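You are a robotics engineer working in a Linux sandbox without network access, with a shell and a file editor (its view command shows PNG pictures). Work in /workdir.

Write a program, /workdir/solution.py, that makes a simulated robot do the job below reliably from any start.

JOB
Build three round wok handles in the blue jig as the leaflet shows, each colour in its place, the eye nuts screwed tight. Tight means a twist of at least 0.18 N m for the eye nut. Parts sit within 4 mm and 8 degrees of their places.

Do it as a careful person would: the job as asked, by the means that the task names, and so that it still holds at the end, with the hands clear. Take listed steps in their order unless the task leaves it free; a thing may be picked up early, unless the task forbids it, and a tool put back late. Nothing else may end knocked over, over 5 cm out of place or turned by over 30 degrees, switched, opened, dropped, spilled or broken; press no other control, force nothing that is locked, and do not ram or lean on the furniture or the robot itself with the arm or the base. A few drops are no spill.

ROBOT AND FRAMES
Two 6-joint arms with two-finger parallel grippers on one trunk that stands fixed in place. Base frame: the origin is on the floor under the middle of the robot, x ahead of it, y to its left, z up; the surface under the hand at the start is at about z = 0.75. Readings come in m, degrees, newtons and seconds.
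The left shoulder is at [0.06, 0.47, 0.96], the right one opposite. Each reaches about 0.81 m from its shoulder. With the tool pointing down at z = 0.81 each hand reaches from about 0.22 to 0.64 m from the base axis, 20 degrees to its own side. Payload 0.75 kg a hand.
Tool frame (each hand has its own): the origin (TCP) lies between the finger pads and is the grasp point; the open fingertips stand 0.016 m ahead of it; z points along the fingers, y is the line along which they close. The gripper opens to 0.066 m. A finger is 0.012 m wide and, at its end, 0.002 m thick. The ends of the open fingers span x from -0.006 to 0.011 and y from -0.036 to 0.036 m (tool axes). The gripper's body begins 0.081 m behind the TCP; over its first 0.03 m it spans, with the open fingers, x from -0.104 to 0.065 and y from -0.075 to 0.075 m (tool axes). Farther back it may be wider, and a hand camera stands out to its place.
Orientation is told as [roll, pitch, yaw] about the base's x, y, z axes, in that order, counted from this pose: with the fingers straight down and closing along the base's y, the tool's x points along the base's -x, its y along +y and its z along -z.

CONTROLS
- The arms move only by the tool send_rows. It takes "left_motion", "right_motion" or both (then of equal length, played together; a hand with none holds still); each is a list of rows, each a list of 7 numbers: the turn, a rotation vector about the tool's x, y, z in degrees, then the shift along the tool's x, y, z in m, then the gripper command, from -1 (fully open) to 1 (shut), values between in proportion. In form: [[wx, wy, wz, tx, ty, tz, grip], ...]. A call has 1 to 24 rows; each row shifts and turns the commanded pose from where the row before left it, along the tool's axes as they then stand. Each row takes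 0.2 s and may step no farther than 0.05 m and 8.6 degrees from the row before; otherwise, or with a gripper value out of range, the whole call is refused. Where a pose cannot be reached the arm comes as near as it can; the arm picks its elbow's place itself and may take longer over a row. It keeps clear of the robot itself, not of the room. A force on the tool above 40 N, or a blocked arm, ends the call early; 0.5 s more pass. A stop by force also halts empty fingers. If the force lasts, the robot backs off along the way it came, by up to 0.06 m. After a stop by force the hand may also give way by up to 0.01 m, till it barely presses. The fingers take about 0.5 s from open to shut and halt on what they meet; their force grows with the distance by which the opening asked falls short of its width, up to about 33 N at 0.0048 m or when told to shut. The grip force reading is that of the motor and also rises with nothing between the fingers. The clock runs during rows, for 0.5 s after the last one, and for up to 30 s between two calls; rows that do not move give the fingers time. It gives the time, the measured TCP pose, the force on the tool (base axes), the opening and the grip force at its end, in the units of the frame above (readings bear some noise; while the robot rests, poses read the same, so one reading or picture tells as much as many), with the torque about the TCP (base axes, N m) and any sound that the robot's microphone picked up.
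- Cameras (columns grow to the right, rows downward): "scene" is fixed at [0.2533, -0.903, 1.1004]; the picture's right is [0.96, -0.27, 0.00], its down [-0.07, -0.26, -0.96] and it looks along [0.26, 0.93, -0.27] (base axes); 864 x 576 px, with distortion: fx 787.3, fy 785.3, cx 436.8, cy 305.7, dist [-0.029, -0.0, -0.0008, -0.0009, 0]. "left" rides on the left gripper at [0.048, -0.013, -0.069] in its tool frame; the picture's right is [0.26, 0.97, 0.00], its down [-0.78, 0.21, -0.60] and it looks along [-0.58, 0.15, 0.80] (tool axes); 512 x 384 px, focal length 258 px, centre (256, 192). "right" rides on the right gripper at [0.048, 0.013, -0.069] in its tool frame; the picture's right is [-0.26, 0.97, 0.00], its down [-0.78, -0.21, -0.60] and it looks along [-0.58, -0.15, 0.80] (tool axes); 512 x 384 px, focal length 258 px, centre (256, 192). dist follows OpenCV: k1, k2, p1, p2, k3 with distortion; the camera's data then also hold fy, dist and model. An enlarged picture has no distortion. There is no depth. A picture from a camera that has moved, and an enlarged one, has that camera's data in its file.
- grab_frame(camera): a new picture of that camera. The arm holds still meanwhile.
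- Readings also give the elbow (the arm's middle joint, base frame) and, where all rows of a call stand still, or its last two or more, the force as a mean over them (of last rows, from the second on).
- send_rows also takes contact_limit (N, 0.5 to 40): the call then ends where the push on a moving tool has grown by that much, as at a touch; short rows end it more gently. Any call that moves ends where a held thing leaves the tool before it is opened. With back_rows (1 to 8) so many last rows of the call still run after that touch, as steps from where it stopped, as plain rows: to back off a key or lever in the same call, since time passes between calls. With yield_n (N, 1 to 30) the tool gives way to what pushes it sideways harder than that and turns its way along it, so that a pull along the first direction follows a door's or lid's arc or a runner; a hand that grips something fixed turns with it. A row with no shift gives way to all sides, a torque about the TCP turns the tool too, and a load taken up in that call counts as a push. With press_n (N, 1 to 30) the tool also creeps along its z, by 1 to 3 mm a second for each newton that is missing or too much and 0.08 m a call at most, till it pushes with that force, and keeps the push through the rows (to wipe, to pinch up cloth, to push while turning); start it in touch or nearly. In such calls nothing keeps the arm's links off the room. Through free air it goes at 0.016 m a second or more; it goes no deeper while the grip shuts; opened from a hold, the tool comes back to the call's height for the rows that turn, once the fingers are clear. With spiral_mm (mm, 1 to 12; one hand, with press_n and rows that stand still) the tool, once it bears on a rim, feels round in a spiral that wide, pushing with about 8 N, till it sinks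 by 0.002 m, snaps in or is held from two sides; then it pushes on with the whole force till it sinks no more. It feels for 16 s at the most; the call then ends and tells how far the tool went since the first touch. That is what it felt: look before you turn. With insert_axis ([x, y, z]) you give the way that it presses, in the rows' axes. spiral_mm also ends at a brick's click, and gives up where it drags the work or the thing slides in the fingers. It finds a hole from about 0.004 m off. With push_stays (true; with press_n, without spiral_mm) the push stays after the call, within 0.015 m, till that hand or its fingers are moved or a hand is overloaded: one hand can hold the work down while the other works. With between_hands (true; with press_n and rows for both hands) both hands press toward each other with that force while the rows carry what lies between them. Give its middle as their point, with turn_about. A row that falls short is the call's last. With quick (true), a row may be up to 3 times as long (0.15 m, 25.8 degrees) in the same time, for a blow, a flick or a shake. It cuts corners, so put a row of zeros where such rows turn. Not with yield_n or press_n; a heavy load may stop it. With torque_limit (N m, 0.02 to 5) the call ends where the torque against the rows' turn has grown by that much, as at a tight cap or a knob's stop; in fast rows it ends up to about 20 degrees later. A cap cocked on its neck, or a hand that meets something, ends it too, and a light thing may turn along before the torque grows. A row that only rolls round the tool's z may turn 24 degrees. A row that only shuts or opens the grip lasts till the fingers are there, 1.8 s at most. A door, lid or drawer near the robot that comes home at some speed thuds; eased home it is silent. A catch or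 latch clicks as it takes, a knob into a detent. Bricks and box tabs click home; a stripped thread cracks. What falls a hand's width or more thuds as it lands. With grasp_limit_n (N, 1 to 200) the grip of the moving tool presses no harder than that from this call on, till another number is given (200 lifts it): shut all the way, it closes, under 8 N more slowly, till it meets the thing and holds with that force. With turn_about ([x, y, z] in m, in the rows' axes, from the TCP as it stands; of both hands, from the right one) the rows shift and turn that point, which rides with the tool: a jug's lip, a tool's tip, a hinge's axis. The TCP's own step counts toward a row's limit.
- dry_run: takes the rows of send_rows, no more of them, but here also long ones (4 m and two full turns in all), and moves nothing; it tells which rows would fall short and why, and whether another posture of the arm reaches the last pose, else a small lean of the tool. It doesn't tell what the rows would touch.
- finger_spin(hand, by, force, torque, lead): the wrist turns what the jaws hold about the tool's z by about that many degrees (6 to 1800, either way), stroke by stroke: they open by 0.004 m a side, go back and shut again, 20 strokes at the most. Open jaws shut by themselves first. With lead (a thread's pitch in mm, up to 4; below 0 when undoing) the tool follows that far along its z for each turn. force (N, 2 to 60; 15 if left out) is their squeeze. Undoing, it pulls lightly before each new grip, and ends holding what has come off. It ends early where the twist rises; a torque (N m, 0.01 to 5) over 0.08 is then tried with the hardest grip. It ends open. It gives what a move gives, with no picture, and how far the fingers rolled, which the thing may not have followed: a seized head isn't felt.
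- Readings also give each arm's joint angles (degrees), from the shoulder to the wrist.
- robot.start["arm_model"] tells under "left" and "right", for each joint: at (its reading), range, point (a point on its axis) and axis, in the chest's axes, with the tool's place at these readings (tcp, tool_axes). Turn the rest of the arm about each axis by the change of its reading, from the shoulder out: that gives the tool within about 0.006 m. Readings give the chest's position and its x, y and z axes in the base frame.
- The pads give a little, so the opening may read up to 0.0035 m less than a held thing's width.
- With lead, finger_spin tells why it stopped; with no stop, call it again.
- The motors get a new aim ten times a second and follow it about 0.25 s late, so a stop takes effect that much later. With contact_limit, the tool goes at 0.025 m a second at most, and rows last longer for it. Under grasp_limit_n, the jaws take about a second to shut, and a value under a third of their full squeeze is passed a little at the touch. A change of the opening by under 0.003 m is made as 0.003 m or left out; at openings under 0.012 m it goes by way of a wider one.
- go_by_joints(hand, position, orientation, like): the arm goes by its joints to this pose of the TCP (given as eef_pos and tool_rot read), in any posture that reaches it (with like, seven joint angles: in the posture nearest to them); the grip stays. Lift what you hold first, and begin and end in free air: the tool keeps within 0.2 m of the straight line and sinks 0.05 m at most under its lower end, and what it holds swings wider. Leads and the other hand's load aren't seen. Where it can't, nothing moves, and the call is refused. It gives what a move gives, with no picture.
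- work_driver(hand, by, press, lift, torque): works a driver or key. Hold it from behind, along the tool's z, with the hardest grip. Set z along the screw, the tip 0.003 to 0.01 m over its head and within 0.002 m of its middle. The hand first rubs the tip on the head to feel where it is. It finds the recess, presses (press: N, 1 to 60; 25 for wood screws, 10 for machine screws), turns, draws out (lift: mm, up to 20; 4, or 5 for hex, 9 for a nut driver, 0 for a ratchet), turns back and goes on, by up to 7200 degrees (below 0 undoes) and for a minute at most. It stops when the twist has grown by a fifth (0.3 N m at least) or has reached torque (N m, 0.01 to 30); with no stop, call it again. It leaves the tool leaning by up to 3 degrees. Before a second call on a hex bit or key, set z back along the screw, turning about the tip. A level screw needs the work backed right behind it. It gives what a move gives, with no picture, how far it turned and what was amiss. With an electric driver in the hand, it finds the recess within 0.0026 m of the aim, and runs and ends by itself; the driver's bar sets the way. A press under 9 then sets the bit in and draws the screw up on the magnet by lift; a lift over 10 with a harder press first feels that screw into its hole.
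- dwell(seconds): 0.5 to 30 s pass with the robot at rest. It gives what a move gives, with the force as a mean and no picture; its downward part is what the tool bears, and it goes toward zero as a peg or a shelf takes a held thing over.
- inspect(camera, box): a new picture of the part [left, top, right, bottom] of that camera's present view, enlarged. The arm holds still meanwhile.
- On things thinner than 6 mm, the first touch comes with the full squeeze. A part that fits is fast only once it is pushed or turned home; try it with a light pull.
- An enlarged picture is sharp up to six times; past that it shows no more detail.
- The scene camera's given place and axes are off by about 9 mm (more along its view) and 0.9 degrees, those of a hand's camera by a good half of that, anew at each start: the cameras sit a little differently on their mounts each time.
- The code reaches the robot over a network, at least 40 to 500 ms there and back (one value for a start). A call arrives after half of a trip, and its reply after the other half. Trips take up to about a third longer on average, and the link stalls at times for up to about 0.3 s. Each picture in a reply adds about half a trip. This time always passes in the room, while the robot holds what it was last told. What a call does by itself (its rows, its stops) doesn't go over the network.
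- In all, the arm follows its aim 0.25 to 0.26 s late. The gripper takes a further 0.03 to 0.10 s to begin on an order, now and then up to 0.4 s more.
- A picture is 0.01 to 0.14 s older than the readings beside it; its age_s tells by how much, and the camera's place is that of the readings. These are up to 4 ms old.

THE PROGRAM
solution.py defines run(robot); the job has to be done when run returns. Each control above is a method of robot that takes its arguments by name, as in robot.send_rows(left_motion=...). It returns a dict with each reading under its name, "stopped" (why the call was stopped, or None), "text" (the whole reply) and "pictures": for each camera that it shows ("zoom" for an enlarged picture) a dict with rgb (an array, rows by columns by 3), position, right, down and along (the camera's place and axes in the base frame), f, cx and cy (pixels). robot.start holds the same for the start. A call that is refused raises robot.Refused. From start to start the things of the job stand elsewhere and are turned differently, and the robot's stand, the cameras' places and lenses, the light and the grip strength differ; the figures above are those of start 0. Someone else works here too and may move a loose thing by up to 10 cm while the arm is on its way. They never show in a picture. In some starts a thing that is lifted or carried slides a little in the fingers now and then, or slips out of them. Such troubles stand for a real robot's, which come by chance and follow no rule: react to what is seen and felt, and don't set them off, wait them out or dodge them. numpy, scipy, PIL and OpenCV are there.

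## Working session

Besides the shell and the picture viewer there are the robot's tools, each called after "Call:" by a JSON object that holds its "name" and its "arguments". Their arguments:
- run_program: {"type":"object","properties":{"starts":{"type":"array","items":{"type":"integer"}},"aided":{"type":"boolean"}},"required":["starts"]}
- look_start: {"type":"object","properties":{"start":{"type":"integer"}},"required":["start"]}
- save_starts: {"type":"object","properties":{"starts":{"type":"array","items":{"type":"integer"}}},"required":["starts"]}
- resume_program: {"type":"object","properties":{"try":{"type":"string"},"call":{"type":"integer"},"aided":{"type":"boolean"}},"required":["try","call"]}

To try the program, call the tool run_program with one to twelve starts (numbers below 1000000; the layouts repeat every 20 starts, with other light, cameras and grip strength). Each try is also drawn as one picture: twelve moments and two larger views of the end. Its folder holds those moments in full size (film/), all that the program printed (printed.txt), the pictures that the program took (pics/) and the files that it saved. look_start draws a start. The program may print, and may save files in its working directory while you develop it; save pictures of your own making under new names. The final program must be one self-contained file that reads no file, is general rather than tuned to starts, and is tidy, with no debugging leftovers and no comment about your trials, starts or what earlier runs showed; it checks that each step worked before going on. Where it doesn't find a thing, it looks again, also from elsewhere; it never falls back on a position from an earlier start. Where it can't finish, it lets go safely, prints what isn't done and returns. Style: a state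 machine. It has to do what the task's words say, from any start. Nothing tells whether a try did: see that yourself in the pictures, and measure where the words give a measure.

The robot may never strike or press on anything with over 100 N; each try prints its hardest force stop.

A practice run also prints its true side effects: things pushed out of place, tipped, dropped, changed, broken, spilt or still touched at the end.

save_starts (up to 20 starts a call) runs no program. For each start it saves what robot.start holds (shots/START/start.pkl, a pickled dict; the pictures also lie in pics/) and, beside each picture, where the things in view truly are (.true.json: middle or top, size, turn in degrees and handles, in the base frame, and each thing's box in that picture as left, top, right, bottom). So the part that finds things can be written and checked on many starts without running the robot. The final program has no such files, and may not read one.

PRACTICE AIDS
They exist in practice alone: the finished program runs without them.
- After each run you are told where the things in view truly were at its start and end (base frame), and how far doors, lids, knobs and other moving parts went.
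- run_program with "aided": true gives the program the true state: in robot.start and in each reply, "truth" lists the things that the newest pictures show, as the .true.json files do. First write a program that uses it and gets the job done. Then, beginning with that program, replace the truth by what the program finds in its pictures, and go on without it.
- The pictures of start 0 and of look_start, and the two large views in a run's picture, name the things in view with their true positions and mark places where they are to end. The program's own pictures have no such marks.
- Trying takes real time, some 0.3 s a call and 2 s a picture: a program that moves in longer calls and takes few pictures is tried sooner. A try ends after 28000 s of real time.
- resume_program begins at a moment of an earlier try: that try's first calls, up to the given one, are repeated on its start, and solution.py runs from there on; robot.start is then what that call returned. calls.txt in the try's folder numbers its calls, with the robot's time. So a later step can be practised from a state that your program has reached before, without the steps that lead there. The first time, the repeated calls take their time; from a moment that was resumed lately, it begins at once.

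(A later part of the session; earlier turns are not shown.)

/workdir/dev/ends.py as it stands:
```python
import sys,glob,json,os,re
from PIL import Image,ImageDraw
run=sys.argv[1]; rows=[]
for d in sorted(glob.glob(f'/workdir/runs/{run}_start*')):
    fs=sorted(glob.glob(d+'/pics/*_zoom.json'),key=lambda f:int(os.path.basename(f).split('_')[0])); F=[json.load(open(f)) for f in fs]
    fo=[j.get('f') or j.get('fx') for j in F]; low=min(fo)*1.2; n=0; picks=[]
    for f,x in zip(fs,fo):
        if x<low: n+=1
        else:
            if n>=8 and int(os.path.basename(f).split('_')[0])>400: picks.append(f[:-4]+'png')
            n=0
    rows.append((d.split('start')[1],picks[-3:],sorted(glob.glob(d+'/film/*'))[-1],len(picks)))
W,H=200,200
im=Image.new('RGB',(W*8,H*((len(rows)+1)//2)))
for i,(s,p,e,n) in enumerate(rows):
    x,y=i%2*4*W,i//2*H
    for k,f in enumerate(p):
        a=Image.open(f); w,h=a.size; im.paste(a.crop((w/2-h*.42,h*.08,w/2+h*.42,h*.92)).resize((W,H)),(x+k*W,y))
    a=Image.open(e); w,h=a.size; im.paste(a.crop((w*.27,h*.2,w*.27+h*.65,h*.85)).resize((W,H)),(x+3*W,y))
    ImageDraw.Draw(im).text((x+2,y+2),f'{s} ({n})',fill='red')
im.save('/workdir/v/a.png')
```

Call:
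{"name": "run_program", "arguments": {"starts": [209,223,226,229,232,233,234,235,236,237,238,239]}}

```text
start 209: the program ran to its end; ended at 2061 s after 988 calls; force stops 0; side effects: none; picture: runs/049_start209/film.png
truly, at the start (base frame, m): socket rod middle [0.623, 0.285, 0.834], turned -90.0 degrees; flame guard middle [0.554, 0.32, 0.756], turned -87.0 degrees; beech long grip middle [0.633, -0.299, 0.781], turned -114.0 degrees; red grip band middle [0.373, 0.049, 0.756], turned -119.0 degrees; green grip end middle [0.539, -0.402, 0.765], turned -102.0 degrees; socket rod middle [0.623, 0.225, 0.834], turned -90.0 degrees; flame guard middle [0.552, 0.232, 0.756], turned -86.0 degrees; green long grip middle [0.666, -0.363, 0.781], turned -104.0 degrees; white grip band middle [0.412, 0.248, 0.756], turned -98.0 degrees; black grip end middle [0.563, -0.321, 0.765], turned -119.0 degrees; socket rod middle [0.623, 0.165, 0.834], turned -90.0 degrees; flame guard middle [0.614, 0.086, 0.756], turned -69.0 degrees; black long grip middle [0.61, -0.113, 0.781], turned -99.0 degrees; yellow grip band middle [0.438, 0.169, 0.756], turned -75.0 degrees; beech grip end middle [0.561, -0.194, 0.765], turned -62.0 degrees; eye nut middle [0.448, -0.224, 0.77], turned -98.0 degrees
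truly, at the end (base frame, m): socket rod middle [0.498, -0.115, 0.836], turned -94.0 degrees; flame guard middle [0.498, -0.03, 0.797], turned -75.0 degrees; beech long grip middle [0.498, 0.055, 0.834], turned -71.0 degrees; red grip band middle [0.498, 0.054, 0.871], turned -131.0 degrees; green grip end middle [0.498, 0.054, 0.892], turned -37.0 degrees; socket rod middle [0.498, -0.03, 0.836], turned -93.0 degrees; flame guard middle [0.498, -0.116, 0.797], turned -177.0 degrees; green long grip middle [0.498, -0.03, 0.834], turned -143.0 degrees; white grip band middle [0.498, -0.03, 0.871], turned -88.0 degrees; black grip end middle [0.498, -0.03, 0.892], turned -84.0 degrees; socket rod middle [0.498, 0.055, 0.836], turned -93.0 degrees; flame guard middle [0.498, 0.054, 0.797], turned -96.0 degrees; black long grip middle [0.498, -0.115, 0.834], turned -141.0 degrees; yellow grip band middle [0.498, -0.115, 0.871], turned -136.0 degrees; beech grip end middle [0.498, -0.115, 0.892], turned -100.0 degrees; eye nut middle [0.498, -0.03, 0.927], turned -158.0 degrees
The steel socket rod is at place 2.
The steel socket rod is at place 3.
The steel socket rod is at place 2.
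The steel socket rod is at place 1.
The steel flame guard is at place 3.
The steel flame guard is at place 2.
The steel flame guard is at place 1.
Trouble: the black long grip has slid in the fingers
The black long grip is at place 3.
Trouble: the green long grip is not in the fingers
The green long grip is at place 2.
The beech long grip is at place 1.
The yellow grip band is at place 3.
The white grip band is at place 2.
The red grip band is at place 1.
The beech grip end is at place 3.
The black grip end is at place 2.
The green grip end is at place 1.
The chrome eye nut at place 3 is tight.
The chrome eye nut at place 2 is tight.
The chrome eye nut at place 1 is tight.
The three handles are built.

start 223: the program ran to its end; ended at 2043 s after 912 calls; force stops 0; side effects: none; picture: runs/049_start223/film.png
truly, at the start (base frame, m): socket rod middle [0.623, 0.285, 0.834], turned -90.0 degrees; flame guard middle [0.539, 0.294, 0.756], turned -74.0 degrees; beech long grip middle [0.625, -0.273, 0.781], turned -105.0 degrees; red grip band middle [0.337, 0.032, 0.756], turned -119.0 degrees; green grip end middle [0.628, -0.345, 0.765], turned -87.0 degrees; socket rod middle [0.623, 0.225, 0.834], turned -90.0 degrees; flame guard middle [0.534, 0.217, 0.756], turned -93.0 degrees; green long grip middle [0.545, -0.413, 0.781], turned -87.0 degrees; white grip band middle [0.332, 0.273, 0.756], turned -89.0 degrees; black grip end middle [0.557, -0.332, 0.765], turned -85.0 degrees; socket rod middle [0.623, 0.165, 0.834], turned -90.0 degrees; flame guard middle [0.424, 0.089, 0.756], turned -79.0 degrees; black long grip middle [0.593, -0.154, 0.781], turned -112.0 degrees; yellow grip band middle [0.463, 0.192, 0.756], turned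 -85.0 degrees; beech grip end middle [0.405, -0.252, 0.765], turned -112.0 degrees; eye nut middle [0.326, -0.196, 0.77], turned -68.0 degrees
truly, at the end (base frame, m): socket rod middle [0.498, -0.115, 0.836], turned -93.0 degrees; flame guard middle [0.498, 0.054, 0.797], turned -117.0 degrees; beech long grip middle [0.498, 0.055, 0.834], turned -67.0 degrees; red grip band middle [0.498, 0.055, 0.871], turned -111.0 degrees; green grip end middle [0.498, 0.055, 0.892], turned -27.0 degrees; socket rod middle [0.498, -0.03, 0.836], turned -93.0 degrees; flame guard middle [0.499, -0.03, 0.797], turned -113.0 degrees; green long grip middle [0.499, -0.03, 0.834], turned -33.0 degrees; white grip band middle [0.499, -0.03, 0.871], turned -61.0 degrees; black grip end middle [0.499, -0.03, 0.892], turned -80.0 degrees; socket rod middle [0.498, 0.055, 0.836], turned -93.0 degrees; flame guard middle [0.498, -0.115, 0.797], turned -116.0 degrees; black long grip middle [0.498, -0.115, 0.834], turned -134.0 degrees; yellow grip band middle [0.498, -0.115, 0.871], turned -156.0 degrees; beech grip end middle [0.498, -0.115, 0.892], turned -126.0 degrees; eye nut middle [0.498, -0.03, 0.927], turned -159.0 degrees
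The steel socket rod is at place 2.
The steel socket rod is at place 3.
The steel socket rod is at place 2.
The steel socket rod is at place 1.
The steel flame guard is at place 3.
The steel flame guard is at place 2.
The steel flame guard is at place 1.
The black long grip is at place 3.
The green long grip is at place 2.
The beech long grip is at place 1.
The yellow grip band is at place 3.
The white grip band is at place 2.
The red grip band is at place 1.
The beech grip end is at place 3.
The black grip end is at place 2.
The green grip end is at place 1.
The chrome eye nut at place 3 is tight.
The chrome eye nut at place 2 is tight.
The chrome eye nut at place 1 is tight.
The three handles are built.

start 226: the program ran to its end; ended at 2090 s after 897 calls; force stops 0; side effects: none; picture: runs/049_start226/film.png
truly, at the start (base frame, m): socket rod middle [0.623, 0.285, 0.834], turned -90.0 degrees; flame guard middle [0.529, 0.305, 0.756], turned -75.0 degrees; beech long grip middle [0.665, -0.222, 0.781], turned -103.0 degrees; red grip band middle [0.586, 0.046, 0.756], turned -58.0 degrees; green grip end middle [0.521, -0.405, 0.765], turned -106.0 degrees; socket rod middle [0.623, 0.225, 0.834], turned -90.0 degrees; flame guard middle [0.418, 0.096, 0.756], turned -96.0 degrees; green long grip middle [0.586, -0.394, 0.781], turned -117.0 degrees; white grip band middle [0.406, 0.255, 0.756], turned -74.0 degrees; black grip end middle [0.474, -0.203, 0.765], turned -66.0 degrees; socket rod middle [0.623, 0.165, 0.834], turned -90.0 degrees; flame guard middle [0.543, 0.19, 0.756], turned -56.0 degrees; black long grip middle [0.616, -0.204, 0.781], turned -93.0 degrees; yellow grip band middle [0.425, 0.18, 0.756],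 turned -104.0 degrees; beech grip end middle [0.54, -0.255, 0.765], turned -59.0 degrees; eye nut middle [0.379, -0.173, 0.77], turned -129.0 degrees
truly, at the end (base frame, m): socket rod middle [0.498, -0.115, 0.836], turned -94.0 degrees; flame guard middle [0.497, 0.055, 0.797], turned -128.0 degrees; beech long grip middle [0.497, 0.055, 0.834], turned -92.0 degrees; red grip band middle [0.498, 0.055, 0.871], turned -70.0 degrees; green grip end middle [0.497, 0.055, 0.892], turned -123.0 degrees; socket rod middle [0.498, -0.03, 0.836], turned -93.0 degrees; flame guard middle [0.497, -0.115, 0.797], turned -129.0 degrees; green long grip middle [0.498, -0.031, 0.834], turned -94.0 degrees; white grip band middle [0.498, -0.03, 0.871], turned -43.0 degrees; black grip end middle [0.498, -0.03, 0.892], turned -52.0 degrees; socket rod middle [0.498, 0.055, 0.836], turned -93.0 degrees; flame guard middle [0.498, -0.031, 0.797], turned -130.0 degrees; black long grip middle [0.498, -0.115, 0.834], turned -95.0 degrees; yellow grip band middle [0.498, -0.115, 0.871], turned -169.0 degrees; beech grip end middle [0.498, -0.115, 0.892], turned -61.0 degrees; eye nut middle [0.498, -0.115, 0.927], turned -179.0 degrees
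Trouble: the red grip band is not where it was
The steel socket rod is at place 2.
The steel socket rod is at place 3.
The steel socket rod is at place 2.
The steel socket rod is at place 1.
The steel flame guard is at place 3.
The steel flame guard is at place 2.
The steel flame guard is at place 1.
The black long grip is at place 3.
The green long grip is at place 2.
The beech long grip is at place 1.
The yellow grip band is at place 3.
The white grip band is at place 2.
The red grip band is at place 1.
The beech grip end is at place 3.
The black grip end is at place 2.
The green grip end is at place 1.
The chrome eye nut at place 3 is tight.
The chrome eye nut at place 2 is tight.
The chrome eye nut at place 1 is tight.
The three handles are built.

start 229: the program ran to its end; ended at 2146 s after 890 calls; force stops 0; side effects: none; picture: runs/049_start229/film.png
truly, at the start (base frame, m): socket rod middle [0.623, 0.285, 0.834], turned -90.0 degrees; flame guard middle [0.554, 0.32, 0.756], turned -87.0 degrees; beech long grip middle [0.633, -0.299, 0.781], turned -114.0 degrees; red grip band middle [0.373, 0.049, 0.756], turned -119.0 degrees; green grip end middle [0.539, -0.402, 0.765], turned -102.0 degrees; socket rod middle [0.623, 0.225, 0.834], turned -90.0 degrees; flame guard middle [0.552, 0.232, 0.756], turned -86.0 degrees; green long grip middle [0.666, -0.363, 0.781], turned -104.0 degrees; white grip band middle [0.412, 0.248, 0.756], turned -98.0 degrees; black grip end middle [0.563, -0.321, 0.765], turned -119.0 degrees; socket rod middle [0.623, 0.165, 0.834], turned -90.0 degrees; flame guard middle [0.614, 0.086, 0.756], turned -69.0 degrees; black long grip middle [0.61, -0.113, 0.781], turned -99.0 degrees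; yellow grip band middle [0.438, 0.169, 0.756], turned -75.0 degrees; beech grip end middle [0.561, -0.194, 0.765], turned -62.0 degrees; eye nut middle [0.448, -0.224, 0.77], turned -98.0 degrees
truly, at the end (base frame, m): socket rod middle [0.498, -0.115, 0.836], turned -94.0 degrees; flame guard middle [0.498, -0.03, 0.797], turned -117.0 degrees; beech long grip middle [0.498, 0.055, 0.834], turned -64.0 degrees; red grip band middle [0.498, 0.055, 0.871], turned -124.0 degrees; green grip end middle [0.498, 0.055, 0.892], turned -29.0 degrees; socket rod middle [0.498, -0.03, 0.836], turned -93.0 degrees; flame guard middle [0.498, -0.115, 0.797], turned -179.0 degrees; green long grip middle [0.498, -0.03, 0.834], turned -104.0 degrees; white grip band middle [0.498, -0.03, 0.871], turned -91.0 degrees; black grip end middle [0.498, -0.03, 0.892], turned -96.0 degrees; socket rod middle [0.498, 0.055, 0.836], turned -93.0 degrees; flame guard middle [0.498, 0.055, 0.797], turned -90.0 degrees; black long grip middle [0.498, -0.115, 0.834], turned -142.0 degrees; yellow grip band middle [0.498, -0.115, 0.871], turned -142.0 degrees; beech grip end middle [0.498, -0.115, 0.892], turned -106.0 degrees; eye nut middle [0.498, -0.03, 0.927], turned -159.0 degrees
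The steel socket rod is at place 2.
The steel socket rod is at place 3.
The steel socket rod is at place 2.
The steel socket rod is at place 1.
The steel flame guard is at place 3.
The steel flame guard is at place 2.
The steel flame guard is at place 1.
The black long grip is at place 3.
The green long grip is at place 2.
The beech long grip is at place 1.
The yellow grip band is at place 3.
The white grip band is at place 2.
The red grip band is at place 1.
The beech grip end is at place 3.
The black grip end is at place 2.
The green grip end is at place 1.
The chrome eye nut at place 3 is tight.
The chrome eye nut at place 2 is tight.
The chrome eye nut at place 1 is tight.
The three handles are built.

start 232: the program ran to its end; ended at 2500 s after 1086 calls; force stops 0; side effects: none; picture: runs/049_start232/film.png
truly, at the start (base frame, m): socket rod middle [0.623, 0.185, 0.834], turned -90.0 degrees; flame guard middle [0.54, 0.193, 0.756], turned -60.0 degrees; beech long grip middle [0.72, -0.334, 0.781], turned -85.0 degrees; red grip band middle [0.571, -0.049, 0.756], turned -66.0 degrees; green grip end middle [0.599, -0.413, 0.765], turned -70.0 degrees; socket rod middle [0.623, 0.125, 0.834], turned -90.0 degrees; flame guard middle [0.546, 0.123, 0.756], turned -104.0 degrees; green long grip middle [0.633, -0.485, 0.781], turned -70.0 degrees; white grip band middle [0.46, 0.197, 0.756], turned -98.0 degrees; black grip end middle [0.459, -0.378, 0.765], turned -129.0 degrees; socket rod middle [0.623, 0.065, 0.834], turned -90.0 degrees; flame guard middle [0.552, 0.045, 0.756], turned -74.0 degrees; black long grip middle [0.727, -0.247, 0.781], turned -73.0 degrees; yellow grip band middle [0.418, -0.001, 0.756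], turned -76.0 degrees; beech grip end middle [0.596, -0.339, 0.765], turned -112.0 degrees; eye nut middle [0.476, -0.298, 0.77], turned -71.0 degrees
truly, at the end (base frame, m): socket rod middle [0.498, -0.215, 0.836], turned -3.0 degrees; flame guard middle [0.498, -0.215, 0.797], turned -161.0 degrees; beech long grip middle [0.498, -0.044, 0.834], turned -52.0 degrees; red grip band middle [0.498, -0.044, 0.871], turned -5.0 degrees; green grip end middle [0.498, -0.045, 0.892], turned -37.0 degrees; socket rod middle [0.498, -0.13, 0.836], turned -94.0 degrees; flame guard middle [0.498, -0.13, 0.797], turned -147.0 degrees; green long grip middle [0.498, -0.13, 0.834], turned -36.0 degrees; white grip band middle [0.498, -0.13, 0.871], turned -143.0 degrees; black grip end middle [0.498, -0.13, 0.892], turned -120.0 degrees; socket rod middle [0.498, -0.045, 0.836], turned -93.0 degrees; flame guard middle [0.498, -0.045, 0.797], turned -75.0 degrees; black long grip middle [0.498, -0.215, 0.834], turned -118.0 degrees; yellow grip band middle [0.498, -0.215, 0.871], turned -160.0 degrees; beech grip end middle [0.498, -0.215, 0.892], turned -140.0 degrees; eye nut middle [0.498, -0.045, 0.927], turned -156.0 degrees
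Trouble: the steel socket rod has slid in the fingers
Trouble: the steel socket rod is not where it was
The steel socket rod is at place 3.
The steel socket rod is at place 1.
The steel socket rod is at place 2.
The steel socket rod is at place 1.
The steel flame guard is at place 3.
The steel flame guard is at place 2.
The steel flame guard is at place 1.
The black long grip is at place 3.
The green long grip is at place 2.
The beech long grip is at place 1.
The yellow grip band is at place 3.
The white grip band is at place 2.
The red grip band is at place 1.
The beech grip end is at place 3.
The black grip end is at place 2.
The green grip end is at place 1.
The chrome eye nut at place 3 is tight.
The chrome eye nut at place 2 is tight.
The chrome eye nut at place 1 is tight.
The three handles are built.

start 233: the program ran to its end; ended at 2061 s after 942 calls; force stops 0; side effects: none; picture: runs/049_start233/film.png
truly, at the start (base frame, m): socket rod middle [0.623, 0.285, 0.834], turned -90.0 degrees; flame guard middle [0.515, 0.336, 0.756], turned -80.0 degrees; beech long grip middle [0.592, -0.264, 0.781], turned -70.0 degrees; red grip band middle [0.356, 0.119, 0.756], turned -90.0 degrees; green grip end middle [0.592, -0.361, 0.765], turned -81.0 degrees; socket rod middle [0.623, 0.225, 0.834], turned -90.0 degrees; flame guard middle [0.532, 0.23, 0.756], turned -75.0 degrees; green long grip middle [0.691, -0.334, 0.781], turned -116.0 degrees; white grip band middle [0.385, 0.176, 0.756], turned -104.0 degrees; black grip end middle [0.611, -0.207, 0.765], turned -56.0 degrees; socket rod middle [0.623, 0.165, 0.834], turned -90.0 degrees; flame guard middle [0.584, 0.099, 0.756], turned -90.0 degrees; black long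 grip middle [0.58, -0.129, 0.781], turned -92.0 degrees; yellow grip band middle [0.456, 0.164, 0.756], turned -60.0 degrees; beech grip end middle [0.53, -0.248, 0.765], turned -70.0 degrees; eye nut middle [0.408, -0.21, 0.77], turned -59.0 degrees
truly, at the end (base frame, m): socket rod middle [0.498, -0.115, 0.836], turned -94.0 degrees; flame guard middle [0.497, -0.03, 0.797], turned -71.0 degrees; beech long grip middle [0.498, 0.055, 0.834], turned -28.0 degrees; red grip band middle [0.498, 0.055, 0.871], turned -87.0 degrees; green grip end middle [0.498, 0.055, 0.892], turned -109.0 degrees; socket rod middle [0.498, -0.03, 0.836], turned -94.0 degrees; flame guard middle [0.498, -0.115, 0.797], turned 169.0 degrees; green long grip middle [0.498, -0.031, 0.834], turned -88.0 degrees; white grip band middle [0.498, -0.031, 0.871], turned -87.0 degrees; black grip end middle [0.498, -0.03, 0.892], turned -60.0 degrees; socket rod middle [0.498, 0.055, 0.836], turned -93.0 degrees; flame guard middle [0.498, 0.055, 0.797], turned -100.0 degrees; black long grip middle [0.497, -0.115, 0.834], turned -128.0 degrees; yellow grip band middle [0.497, -0.115, 0.871], turned -152.0 degrees; beech grip end middle [0.498, -0.115, 0.892], turned -89.0 degrees; eye nut middle [0.498, 0.055, 0.927], turned -64.0 degrees
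The steel socket rod is at place 2.
The steel socket rod is at place 3.
The steel socket rod is at place 2.
The steel socket rod is at place 1.
The steel flame guard is at place 3.
The steel flame guard is at place 2.
The steel flame guard is at place 1.
The black long grip is at place 3.
The green long grip is at place 2.
The beech long grip is at place 1.
The yellow grip band is at place 3.
The white grip band is at place 2.
The red grip band is at place 1.
The beech grip end is at place 3.
The black grip end is at place 2.
The green grip end is at place 1.
The chrome eye nut at place 3 is tight.
The chrome eye nut at place 2 is tight.
The chrome eye nut at place 1 is tight.
The three handles are built.

start 234: the program ran to its end; ended at 2042 s after 955 calls; force stops 0; side effects: none; picture: runs/049_start234/film.png
truly, at the start (base frame, m): socket rod middle [0.623, 0.285, 0.834], turned -90.0 degrees; flame guard middle [0.545, 0.313, 0.756], turned -69.0 degrees; beech long grip middle [0.597, -0.272, 0.781], turned -86.0 degrees; red grip band middle [0.409, 0.102, 0.756], turned -78.0 degrees; green grip end middle [0.555, -0.384, 0.765], turned -76.0 degrees; socket rod middle [0.623, 0.225, 0.834], turned -90.0 degrees; flame guard middle [0.575, 0.09, 0.756], turned -98.0 degrees; green long grip middle [0.669, -0.332, 0.781], turned -92.0 degrees; white grip band middle [0.46, 0.288, 0.756], turned -66.0 degrees; black grip end middle [0.498, -0.279, 0.765], turned -113.0 degrees; socket rod middle [0.623, 0.165, 0.834], turned -90.0 degrees; flame guard middle [0.551, 0.157, 0.756], turned -61.0 degrees; black long grip middle [0.59, -0.154, 0.781], turned -76.0 degrees; yellow grip band middle [0.471, 0.171, 0.756], turned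 -124.0 degrees; beech grip end middle [0.618, -0.213, 0.765], turned -98.0 degrees; eye nut middle [0.43, -0.172, 0.77], turned -85.0 degrees
truly, at the end (base frame, m): socket rod middle [0.498, -0.115, 0.836], turned -94.0 degrees; flame guard middle [0.498, -0.03, 0.797], turned -95.0 degrees; beech long grip middle [0.498, 0.055, 0.834], turned -91.0 degrees; red grip band middle [0.498, 0.055, 0.871], turned -79.0 degrees; green grip end middle [0.498, 0.055, 0.892], turned -92.0 degrees; socket rod middle [0.498, -0.03, 0.836], turned -93.0 degrees; flame guard middle [0.498, 0.055, 0.797], turned -118.0 degrees; green long grip middle [0.498, -0.03, 0.834], turned -86.0 degrees; white grip band middle [0.498, -0.03, 0.871], turned -51.0 degrees; black grip end middle [0.498, -0.03, 0.892], turned -76.0 degrees; socket rod middle [0.498, 0.055, 0.836], turned -93.0 degrees; flame guard middle [0.498, -0.114, 0.797], turned -156.0 degrees; black long grip middle [0.498, -0.115, 0.834], turned -110.0 degrees; yellow grip band middle [0.498, -0.115, 0.871], turned 154.0 degrees; beech grip end middle [0.498, -0.115, 0.892], turned -117.0 degrees; eye nut middle [0.498, -0.115, 0.927], turned -172.0 degrees
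Trouble: the steel flame guard is not where it was
The steel socket rod is at place 2.
The steel socket rod is at place 3.
The steel socket rod is at place 2.
The steel socket rod is at place 1.
The steel flame guard is at place 3.
The steel flame guard is at place 2.
The steel flame guard is at place 1.
The black long grip is at place 3.
The green long grip is at place 2.
The beech long grip is at place 1.
The yellow grip band is at place 3.
The white grip band is at place 2.
The red grip band is at place 1.
The beech grip end is at place 3.
The black grip end is at place 2.
The green grip end is at place 1.
The chrome eye nut at place 3 is tight.
The chrome eye nut at place 2 is tight.
The chrome eye nut at place 1 is tight.
The three handles are built.

start 235: the program ran to its end; ended at 2048 s after 934 calls; force stops 0; side effects: none; picture: runs/049_start235/film.png
truly, at the start (base frame, m): socket rod middle [0.623, 0.285, 0.834], turned -90.0 degrees; flame guard middle [0.532, 0.33, 0.756], turned -58.0 degrees; beech long grip middle [0.704, -0.266, 0.781], turned -55.0 degrees; red grip band middle [0.419, 0.168, 0.756], turned -80.0 degrees; green grip end middle [0.507, -0.371, 0.765], turned -100.0 degrees; socket rod middle [0.623, 0.225, 0.834], turned -90.0 degrees; flame guard middle [0.55, 0.259, 0.756], turned -103.0 degrees; green long grip middle [0.598, -0.371, 0.781], turned -108.0 degrees; white grip band middle [0.347, 0.268, 0.756], turned -78.0 degrees; black grip end middle [0.465, -0.294, 0.765], turned -65.0 degrees; socket rod middle [0.623, 0.165, 0.834], turned -90.0 degrees; flame guard middle [0.62, 0.084, 0.756], turned -103.0 degrees; black long grip middle [0.569, -0.12, 0.781], turned -89.0 degrees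; yellow grip band middle [0.491, 0.243, 0.756], turned -97.0 degrees; beech grip end middle [0.538, -0.232, 0.765], turned -56.0 degrees; eye nut middle [0.329, -0.168, 0.77], turned -83.0 degrees
truly, at the end (base frame, m): socket rod middle [0.498, -0.115, 0.836], turned -93.0 degrees; flame guard middle [0.498, -0.115, 0.797], turned -149.0 degrees; beech long grip middle [0.498, 0.055, 0.834], turned -49.0 degrees; red grip band middle [0.498, 0.055, 0.871], turned -81.0 degrees; green grip end middle [0.498, 0.055, 0.892], turned -33.0 degrees; socket rod middle [0.498, -0.03, 0.836], turned -93.0 degrees; flame guard middle [0.498, -0.03, 0.797], turned -143.0 degrees; green long grip middle [0.498, -0.031, 0.834], turned -75.0 degrees; white grip band middle [0.498, -0.031, 0.871], turned -173.0 degrees; black grip end middle [0.498, -0.031, 0.892], turned -65.0 degrees; socket rod middle [0.498, 0.055, 0.836], turned -93.0 degrees; flame guard middle [0.498, 0.055, 0.797], turned -121.0 degrees; black long grip middle [0.498, -0.115, 0.834], turned -81.0 degrees; yellow grip band middle [0.498, -0.115, 0.871], turned -168.0 degrees; beech grip end middle [0.498, -0.115, 0.892], turned -43.0 degrees; eye nut middle [0.498, -0.03, 0.927], turned -172.0 degrees
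The steel socket rod is at place 2.
The steel socket rod is at place 3.
The steel socket rod is at place 2.
The steel socket rod is at place 1.
The steel flame guard is at place 3.
The steel flame guard is at place 2.
The steel flame guard is at place 1.
The black long grip is at place 3.
The green long grip is at place 2.
The beech long grip is at place 1.
The yellow grip band is at place 3.
The white grip band is at place 2.
The red grip band is at place 1.
The beech grip end is at place 3.
The black grip end is at place 2.
The green grip end is at place 1.
The chrome eye nut at place 3 is tight.
The chrome eye nut at place 2 is tight.
The chrome eye nut at place 1 is tight.
The three handles are built.

start 236: the program ran to its end; ended at 1983 s after 935 calls; force stops 0; side effects: none; picture: runs/049_start236/film.png
truly, at the start (base frame, m): socket rod middle [0.623, 0.285, 0.834], turned -90.0 degrees; flame guard middle [0.541, 0.309, 0.756], turned -75.0 degrees; beech long grip middle [0.636, -0.271, 0.781], turned -59.0 degrees; red grip band middle [0.43, 0.167, 0.756], turned -91.0 degrees; green grip end middle [0.402, -0.299, 0.765], turned -78.0 degrees; socket rod middle [0.623, 0.225, 0.834], turned -90.0 degrees; flame guard middle [0.555, 0.23, 0.756], turned -100.0 degrees; green long grip middle [0.713, -0.29, 0.781], turned -59.0 degrees; white grip band middle [0.461, 0.294, 0.756], turned -83.0 degrees; black grip end middle [0.456, -0.267, 0.765], turned -98.0 degrees; socket rod middle [0.623, 0.165, 0.834], turned -90.0 degrees; flame guard middle [0.617, 0.063, 0.756], turned -74.0 degrees; black long grip middle [0.653, -0.183, 0.781], turned -120.0 degrees; yellow grip band middle [0.505, 0.143, 0.756], turned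 -78.0 degrees; beech grip end middle [0.576, -0.083, 0.765], turned -51.0 degrees; eye nut middle [0.43, -0.136, 0.77], turned -83.0 degrees
truly, at the end (base frame, m): socket rod middle [0.498, -0.115, 0.836], turned -94.0 degrees; flame guard middle [0.498, 0.055, 0.797], turned -136.0 degrees; beech long grip middle [0.498, 0.055, 0.834], turned -18.0 degrees; red grip band middle [0.498, 0.055, 0.871], turned -118.0 degrees; green grip end middle [0.498, 0.054, 0.892], turned -18.0 degrees; socket rod middle [0.498, -0.03, 0.836], turned -93.0 degrees; flame guard middle [0.498, -0.03, 0.797], turned 175.0 degrees; green long grip middle [0.498, -0.03, 0.834], turned -41.0 degrees; white grip band middle [0.498, -0.03, 0.871], turned -74.0 degrees; black grip end middle [0.498, -0.03, 0.892], turned -122.0 degrees; socket rod middle [0.498, 0.055, 0.836], turned -93.0 degrees; flame guard middle [0.497, -0.115, 0.797], turned 175.0 degrees; black long grip middle [0.498, -0.115, 0.834], turned -118.0 degrees; yellow grip band middle [0.498, -0.115, 0.871], turned -109.0 degrees; beech grip end middle [0.498, -0.115, 0.892], turned -59.0 degrees; eye nut middle [0.498, -0.03, 0.927], turned -161.0 degrees
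The steel socket rod is at place 2.
The steel socket rod is at place 3.
The steel socket rod is at place 2.
The steel socket rod is at place 1.
The steel flame guard is at place 3.
The steel flame guard is at place 2.
The steel flame guard is at place 1.
The black long grip is at place 3.
The green long grip is at place 2.
The beech long grip is at place 1.
The yellow grip band is at place 3.
The white grip band is at place 2.
The red grip band is at place 1.
The beech grip end is at place 3.
The black grip end is at place 2.
The green grip end is at place 1.
The chrome eye nut at place 3 is tight.
The chrome eye nut at place 2 is tight.
The chrome eye nut at place 1 is tight.
The three handles are built.

start 237: the program ran to its end; ended at 2134 s after 909 calls; force stops 0; side effects: none; picture: runs/049_start237/film.png
truly, at the start (base frame, m): socket rod middle [0.623, 0.285, 0.834], turned -90.0 degrees; flame guard middle [0.53, 0.329, 0.756], turned -94.0 degrees; beech long grip middle [0.618, -0.266, 0.781], turned -102.0 degrees; red grip band middle [0.444, 0.146, 0.756], turned -81.0 degrees; green grip end middle [0.479, -0.299, 0.765], turned -64.0 degrees; socket rod middle [0.623, 0.225, 0.834], turned -90.0 degrees; flame guard middle [0.537, 0.261, 0.756], turned -116.0 degrees; green long grip middle [0.545, -0.418, 0.781], turned -69.0 degrees; white grip band middle [0.462, 0.304, 0.756], turned -67.0 degrees; black grip end middle [0.435, -0.207, 0.765], turned -101.0 degrees; socket rod middle [0.623, 0.165, 0.834], turned -90.0 degrees; flame guard middle [0.577, 0.039, 0.756], turned -99.0 degrees; black long grip middle [0.579, -0.156, 0.781], turned -98.0 degrees; yellow grip band middle [0.548, 0.163, 0.756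], turned -79.0 degrees; beech grip end middle [0.498, -0.198, 0.765], turned -77.0 degrees; eye nut middle [0.361, -0.146, 0.77], turned -69.0 degrees
truly, at the end (base frame, m): socket rod middle [0.498, -0.115, 0.836], turned -94.0 degrees; flame guard middle [0.498, 0.056, 0.797], turned -160.0 degrees; beech long grip middle [0.498, 0.056, 0.834], turned -52.0 degrees; red grip band middle [0.498, 0.056, 0.871], turned -91.0 degrees; green grip end middle [0.498, 0.056, 0.892], turned 16.0 degrees; socket rod middle [0.498, -0.03, 0.836], turned -93.0 degrees; flame guard middle [0.498, -0.029, 0.797], turned -131.0 degrees; green long grip middle [0.498, -0.03, 0.834], turned -21.0 degrees; white grip band middle [0.498, -0.029, 0.871], turned -57.0 degrees; black grip end middle [0.498, -0.03, 0.892], turned -72.0 degrees; socket rod middle [0.498, 0.055, 0.836], turned -93.0 degrees; flame guard middle [0.498, -0.115, 0.797], turned 149.0 degrees; black long grip middle [0.498, -0.115, 0.834], turned -139.0 degrees; yellow grip band middle [0.498, -0.115, 0.871], turned -156.0 degrees; beech grip end middle [0.498, -0.115, 0.892], turned -156.0 degrees; eye nut middle [0.498, -0.03, 0.927], turned -166.0 degrees
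The steel socket rod is at place 2.
The steel socket rod is at place 3.
The steel socket rod is at place 2.
The steel socket rod is at place 1.
The steel flame guard is at place 3.
The steel flame guard is at place 2.
The steel flame guard is at place 1.
The black long grip is at place 3.
The green long grip is at place 2.
The beech long grip is at place 1.
The yellow grip band is at place 3.
The white grip band is at place 2.
The red grip band is at place 1.
The beech grip end is at place 3.
Trouble: the black grip end is not where it was
The black grip end is at place 2.
The green grip end is at place 1.
The chrome eye nut at place 3 is tight.
The chrome eye nut at place 2 is tight.
The chrome eye nut at place 1 is tight.
The three handles are built.

start 238: the program ran to its end; ended at 1945 s after 897 calls; force stops 0; side effects: none; picture: runs/049_start238/film.png
truly, at the start (base frame, m): socket rod middle [0.623, 0.285, 0.834], turned -90.0 degrees; flame guard middle [0.549, 0.299, 0.756], turned -68.0 degrees; beech long grip middle [0.605, -0.225, 0.781], turned -65.0 degrees; red grip band middle [0.354, 0.157, 0.756], turned -114.0 degrees; green grip end middle [0.441, -0.234, 0.765], turned -89.0 degrees; socket rod middle [0.623, 0.225, 0.834], turned -90.0 degrees; flame guard middle [0.528, 0.227, 0.756], turned -83.0 degrees; green long grip middle [0.664, -0.368, 0.781], turned -119.0 degrees; white grip band middle [0.338, 0.309, 0.756], turned -119.0 degrees; black grip end middle [0.594, -0.284, 0.765], turned -103.0 degrees; socket rod middle [0.623, 0.165, 0.834], turned -90.0 degrees; flame guard middle [0.532, 0.145, 0.756], turned -85.0 degrees; black long grip middle [0.609, -0.139, 0.781], turned -90.0 degrees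; yellow grip band middle [0.445, 0.257, 0.756], turned -57.0 degrees; beech grip end middle [0.544, -0.236, 0.765], turned -86.0 degrees; eye nut middle [0.389, -0.099, 0.77], turned -52.0 degrees
truly, at the end (base frame, m): socket rod middle [0.498, -0.115, 0.836], turned -94.0 degrees; flame guard middle [0.497, -0.115, 0.797], turned -176.0 degrees; beech long grip middle [0.498, 0.054, 0.834], turned -83.0 degrees; red grip band middle [0.498, 0.055, 0.871], turned -115.0 degrees; green grip end middle [0.497, 0.055, 0.892], turned -39.0 degrees; socket rod middle [0.498, -0.03, 0.836], turned -94.0 degrees; flame guard middle [0.498, 0.054, 0.797], turned -131.0 degrees; green long grip middle [0.498, -0.03, 0.834], turned -74.0 degrees; white grip band middle [0.498, -0.03, 0.871], turned 160.0 degrees; black grip end middle [0.498, -0.03, 0.892], turned -85.0 degrees; socket rod middle [0.498, 0.055, 0.836], turned -93.0 degrees; flame guard middle [0.498, -0.03, 0.797], turned -90.0 degrees; black long grip middle [0.497, -0.115, 0.834], turned -92.0 degrees; yellow grip band middle [0.497, -0.115, 0.871], turned -125.0 degrees; beech grip end middle [0.497, -0.115, 0.892], turned -97.0 degrees; eye nut middle [0.498, 0.055, 0.927], turned -69.0 degrees
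The steel socket rod is at place 2.
The steel socket rod is at place 3.
The steel socket rod is at place 2.
The steel socket rod is at place 1.
The steel flame guard is at place 3.
The steel flame guard is at place 2.
The steel flame guard is at place 1.
The black long grip is at place 3.
The green long grip is at place 2.
The beech long grip is at place 1.
The yellow grip band is at place 3.
The white grip band is at place 2.
The red grip band is at place 1.
The beech grip end is at place 3.
The black grip end is at place 2.
The green grip end is at place 1.
The chrome eye nut at place 3 is tight.
The chrome eye nut at place 2 is tight.
The chrome eye nut at place 1 is tight.
The three handles are built.

start 239: the program ran to its end; ended at 2262 s after 987 calls; force stops 0; side effects: none; picture: runs/049_start239/film.png
truly, at the start (base frame, m): socket rod middle [0.623, 0.285, 0.834], turned -90.0 degrees; flame guard middle [0.549, 0.343, 0.756], turned -77.0 degrees; beech long grip middle [0.652, -0.288, 0.781], turned -78.0 degrees; red grip band middle [0.375, 0.067, 0.756], turned -75.0 degrees; green grip end middle [0.395, -0.364, 0.765], turned -97.0 degrees; socket rod middle [0.623, 0.225, 0.834], turned -90.0 degrees; flame guard middle [0.552, 0.226, 0.756], turned -79.0 degrees; green long grip middle [0.71, -0.297, 0.781], turned -111.0 degrees; white grip band middle [0.406, 0.319, 0.756], turned -88.0 degrees; black grip end middle [0.538, -0.312, 0.765], turned -80.0 degrees; socket rod middle [0.623, 0.165, 0.834], turned -90.0 degrees; flame guard middle [0.513, 0.164, 0.756], turned -89.0 degrees; black long grip middle [0.594, -0.23, 0.781], turned -69.0 degrees; yellow grip band middle [0.495, 0.266, 0.756], turned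 -84.0 degrees; beech grip end middle [0.598, -0.172, 0.765], turned -58.0 degrees; eye nut middle [0.389, -0.086, 0.77], turned -53.0 degrees
truly, at the end (base frame, m): socket rod middle [0.498, -0.115, 0.836], turned -94.0 degrees; flame guard middle [0.498, 0.055, 0.797], turned -118.0 degrees; beech long grip middle [0.498, 0.054, 0.834], turned 93.0 degrees; red grip band middle [0.498, 0.054, 0.871], turned -74.0 degrees; green grip end middle [0.498, 0.054, 0.892], turned -11.0 degrees; socket rod middle [0.498, -0.03, 0.836], turned -94.0 degrees; flame guard middle [0.498, -0.03, 0.797], turned -106.0 degrees; green long grip middle [0.498, -0.03, 0.834], turned -70.0 degrees; white grip band middle [0.498, -0.03, 0.871], turned -73.0 degrees; black grip end middle [0.498, -0.03, 0.892], turned -69.0 degrees; socket rod middle [0.498, 0.055, 0.836], turned -93.0 degrees; flame guard middle [0.498, -0.116, 0.797], turned -170.0 degrees; black long grip middle [0.498, -0.116, 0.834], turned -71.0 degrees; yellow grip band middle [0.498, -0.116, 0.871], turned -158.0 degrees; beech grip end middle [0.498, -0.116, 0.892], turned -35.0 degrees; eye nut middle [0.498, 0.055, 0.927], turned -118.0 degrees
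The steel socket rod is at place 2.
The steel socket rod is at place 3.
The steel socket rod is at place 2.
The steel socket rod is at place 1.
The steel flame guard is at place 3.
The steel flame guard is at place 2.
Trouble: the steel flame guard is not in the fingers
The steel flame guard is at place 1.
The black long grip is at place 3.
The green long grip is at place 2.
Trouble: the beech long grip is not in the fingers
The beech long grip is at place 1.
The yellow grip band is at place 3.
The white grip band is at place 2.
The red grip band is at place 1.
The beech grip end is at place 3.
The black grip end is at place 2.
The green grip end is at place 1.
The chrome eye nut at place 3 is tight.
The chrome eye nut at place 2 is tight.
The chrome eye nut at place 1 is tight.
The three handles are built.
```

```bash
cd /workdir && md5sum solution.py runs/049_start*/solution.py | awk '{print $1}' | sort | uniq -c && python3 dev/ends.py 049 && python3 - <<'E'
from PIL import Image,ImageDraw
im=Image.new('RGB',(1920,1500))
for i,s in enumerate((209,232,239)):
    a=Image.open(f'/workdir/runs/049_start{s}/film.png'); im.paste(a.resize((960,750)),(i%2*960,i//2*750)); ImageDraw.Draw(im).text((i%2*960+60,i//2*750+3),str(s),fill='red')
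im.save('/workdir/v/b.png')
E
grep -h Trouble runs/049_start*/printed.txt | sort | uniq -c
```

```text
     13 2d61a2e009d34e48c98ab0ff9ec2cfbd
      1 Trouble: the beech long grip is not in the fingers
      1 Trouble: the black grip end is not where it was
      1 Trouble: the black long grip has slid in the fingers
      1 Trouble: the green long grip is not in the fingers
      1 Trouble: the red grip band is not where it was
      1 Trouble: the steel flame guard is not in the fingers
      1 Trouble: the steel flame guard is not where it was
      1 Trouble: the steel socket rod has slid in the fingers
      1 Trouble: the steel socket rod is not where it was
```

View /workdir/v/a.png

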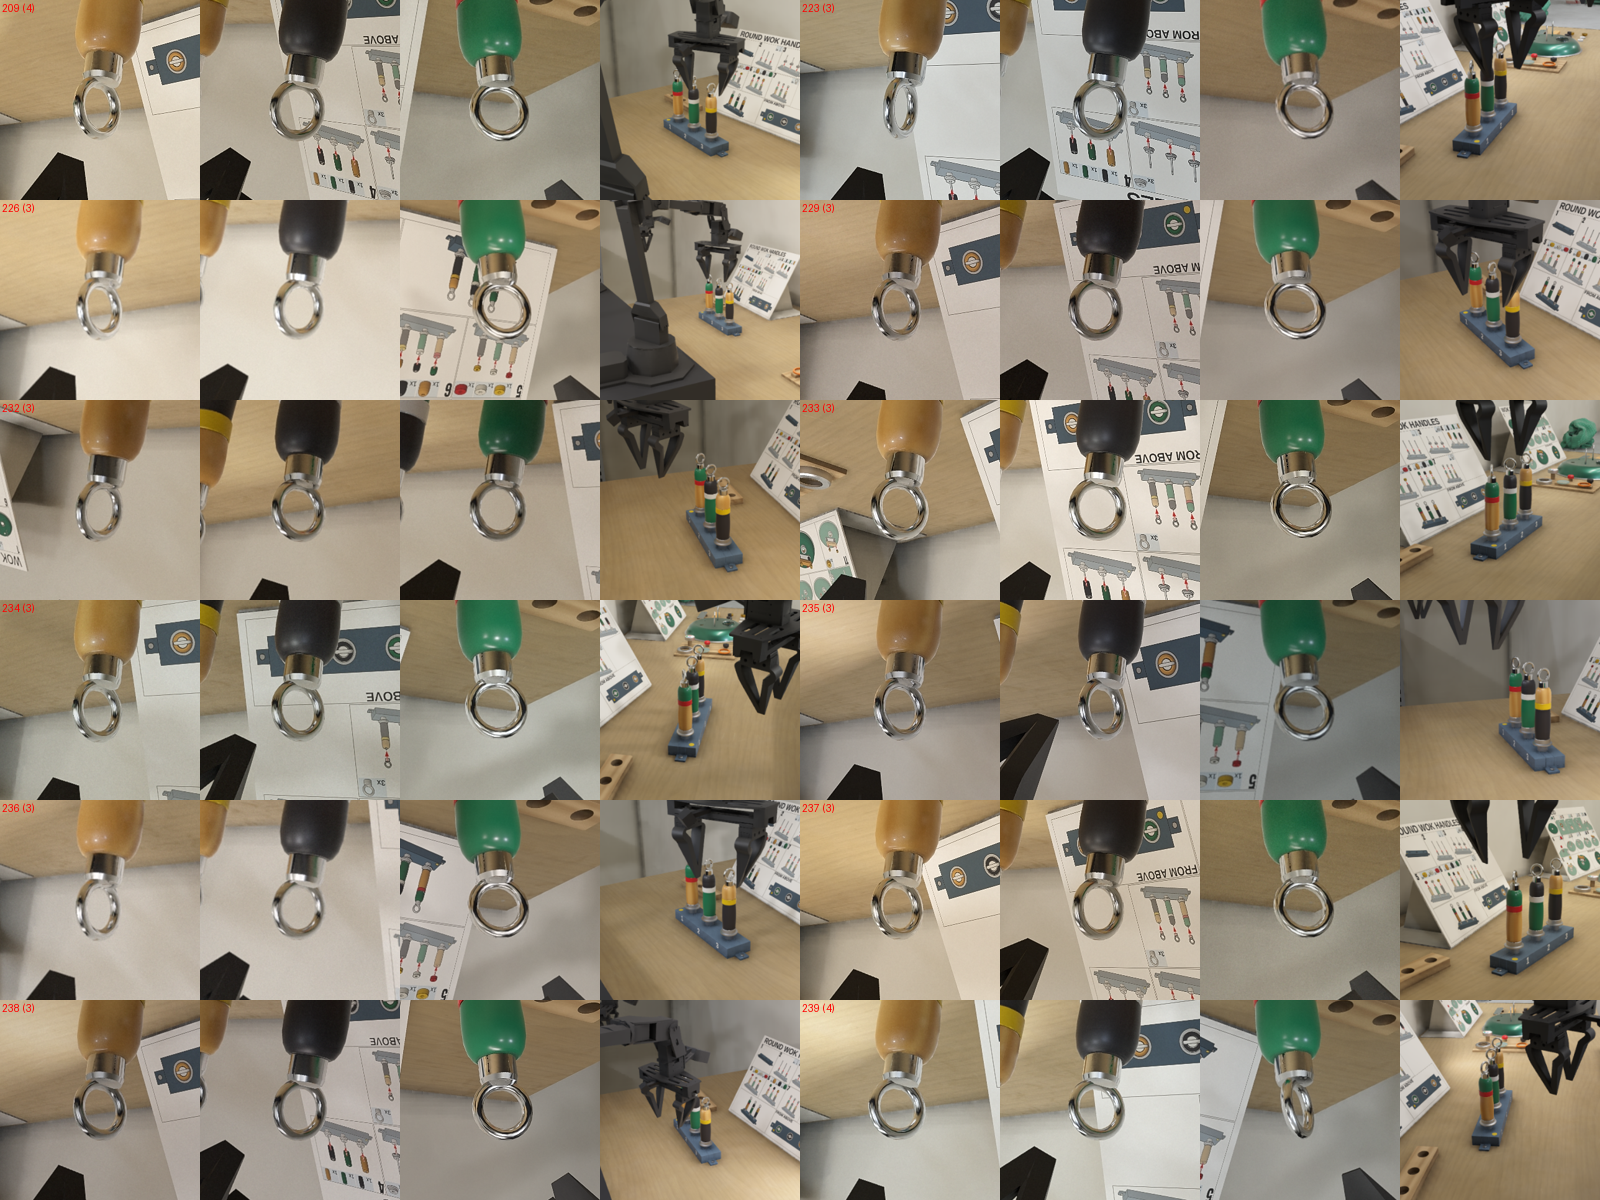

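View /workdir/v/b.png

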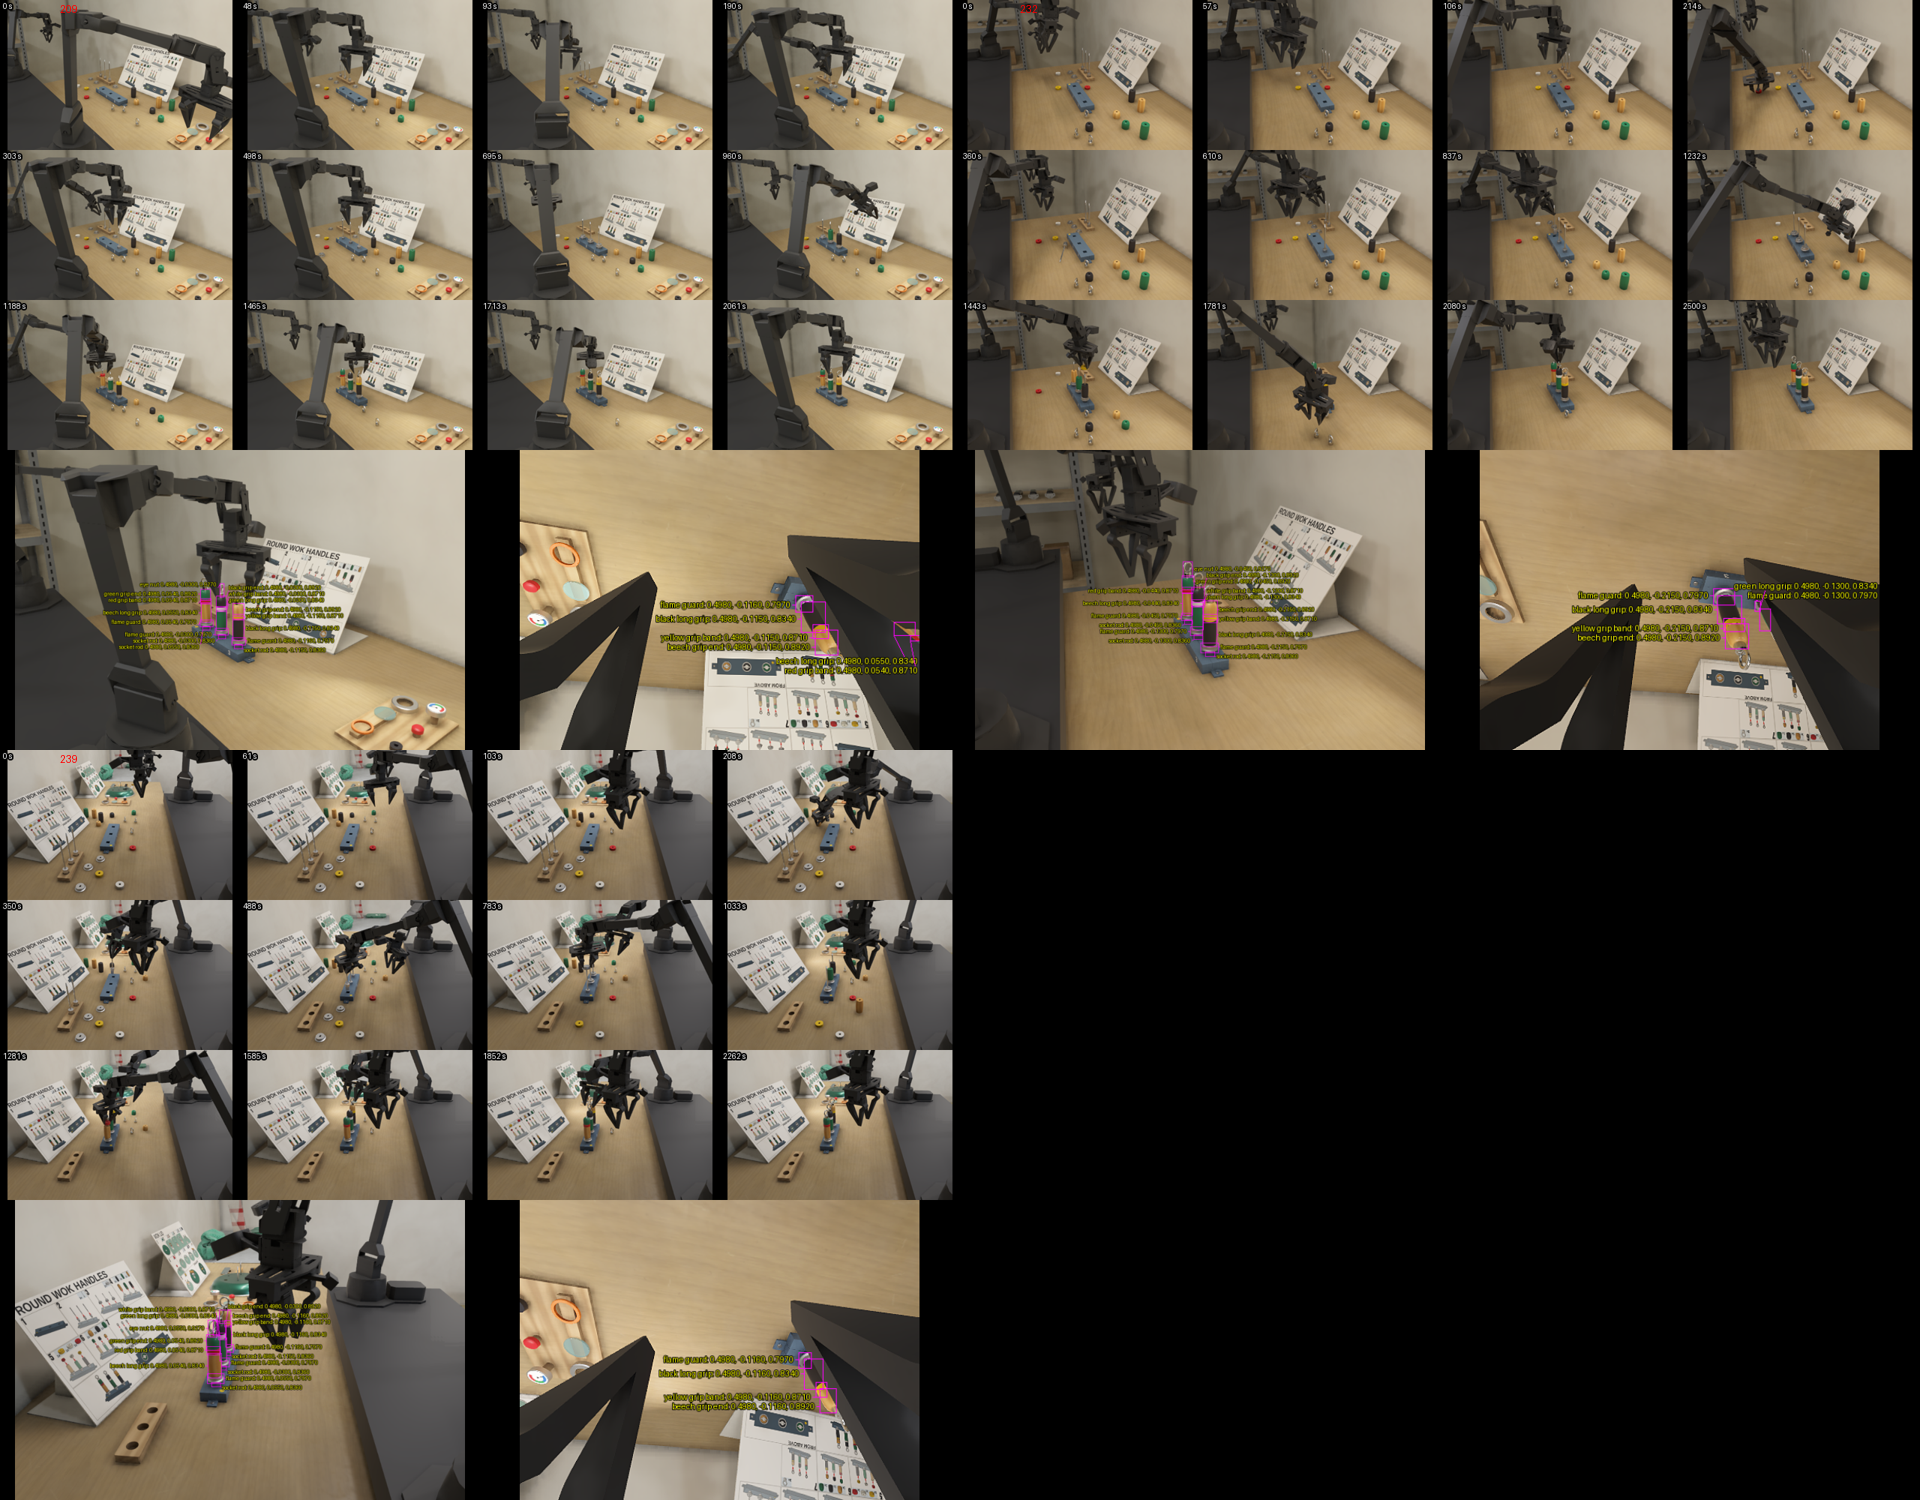

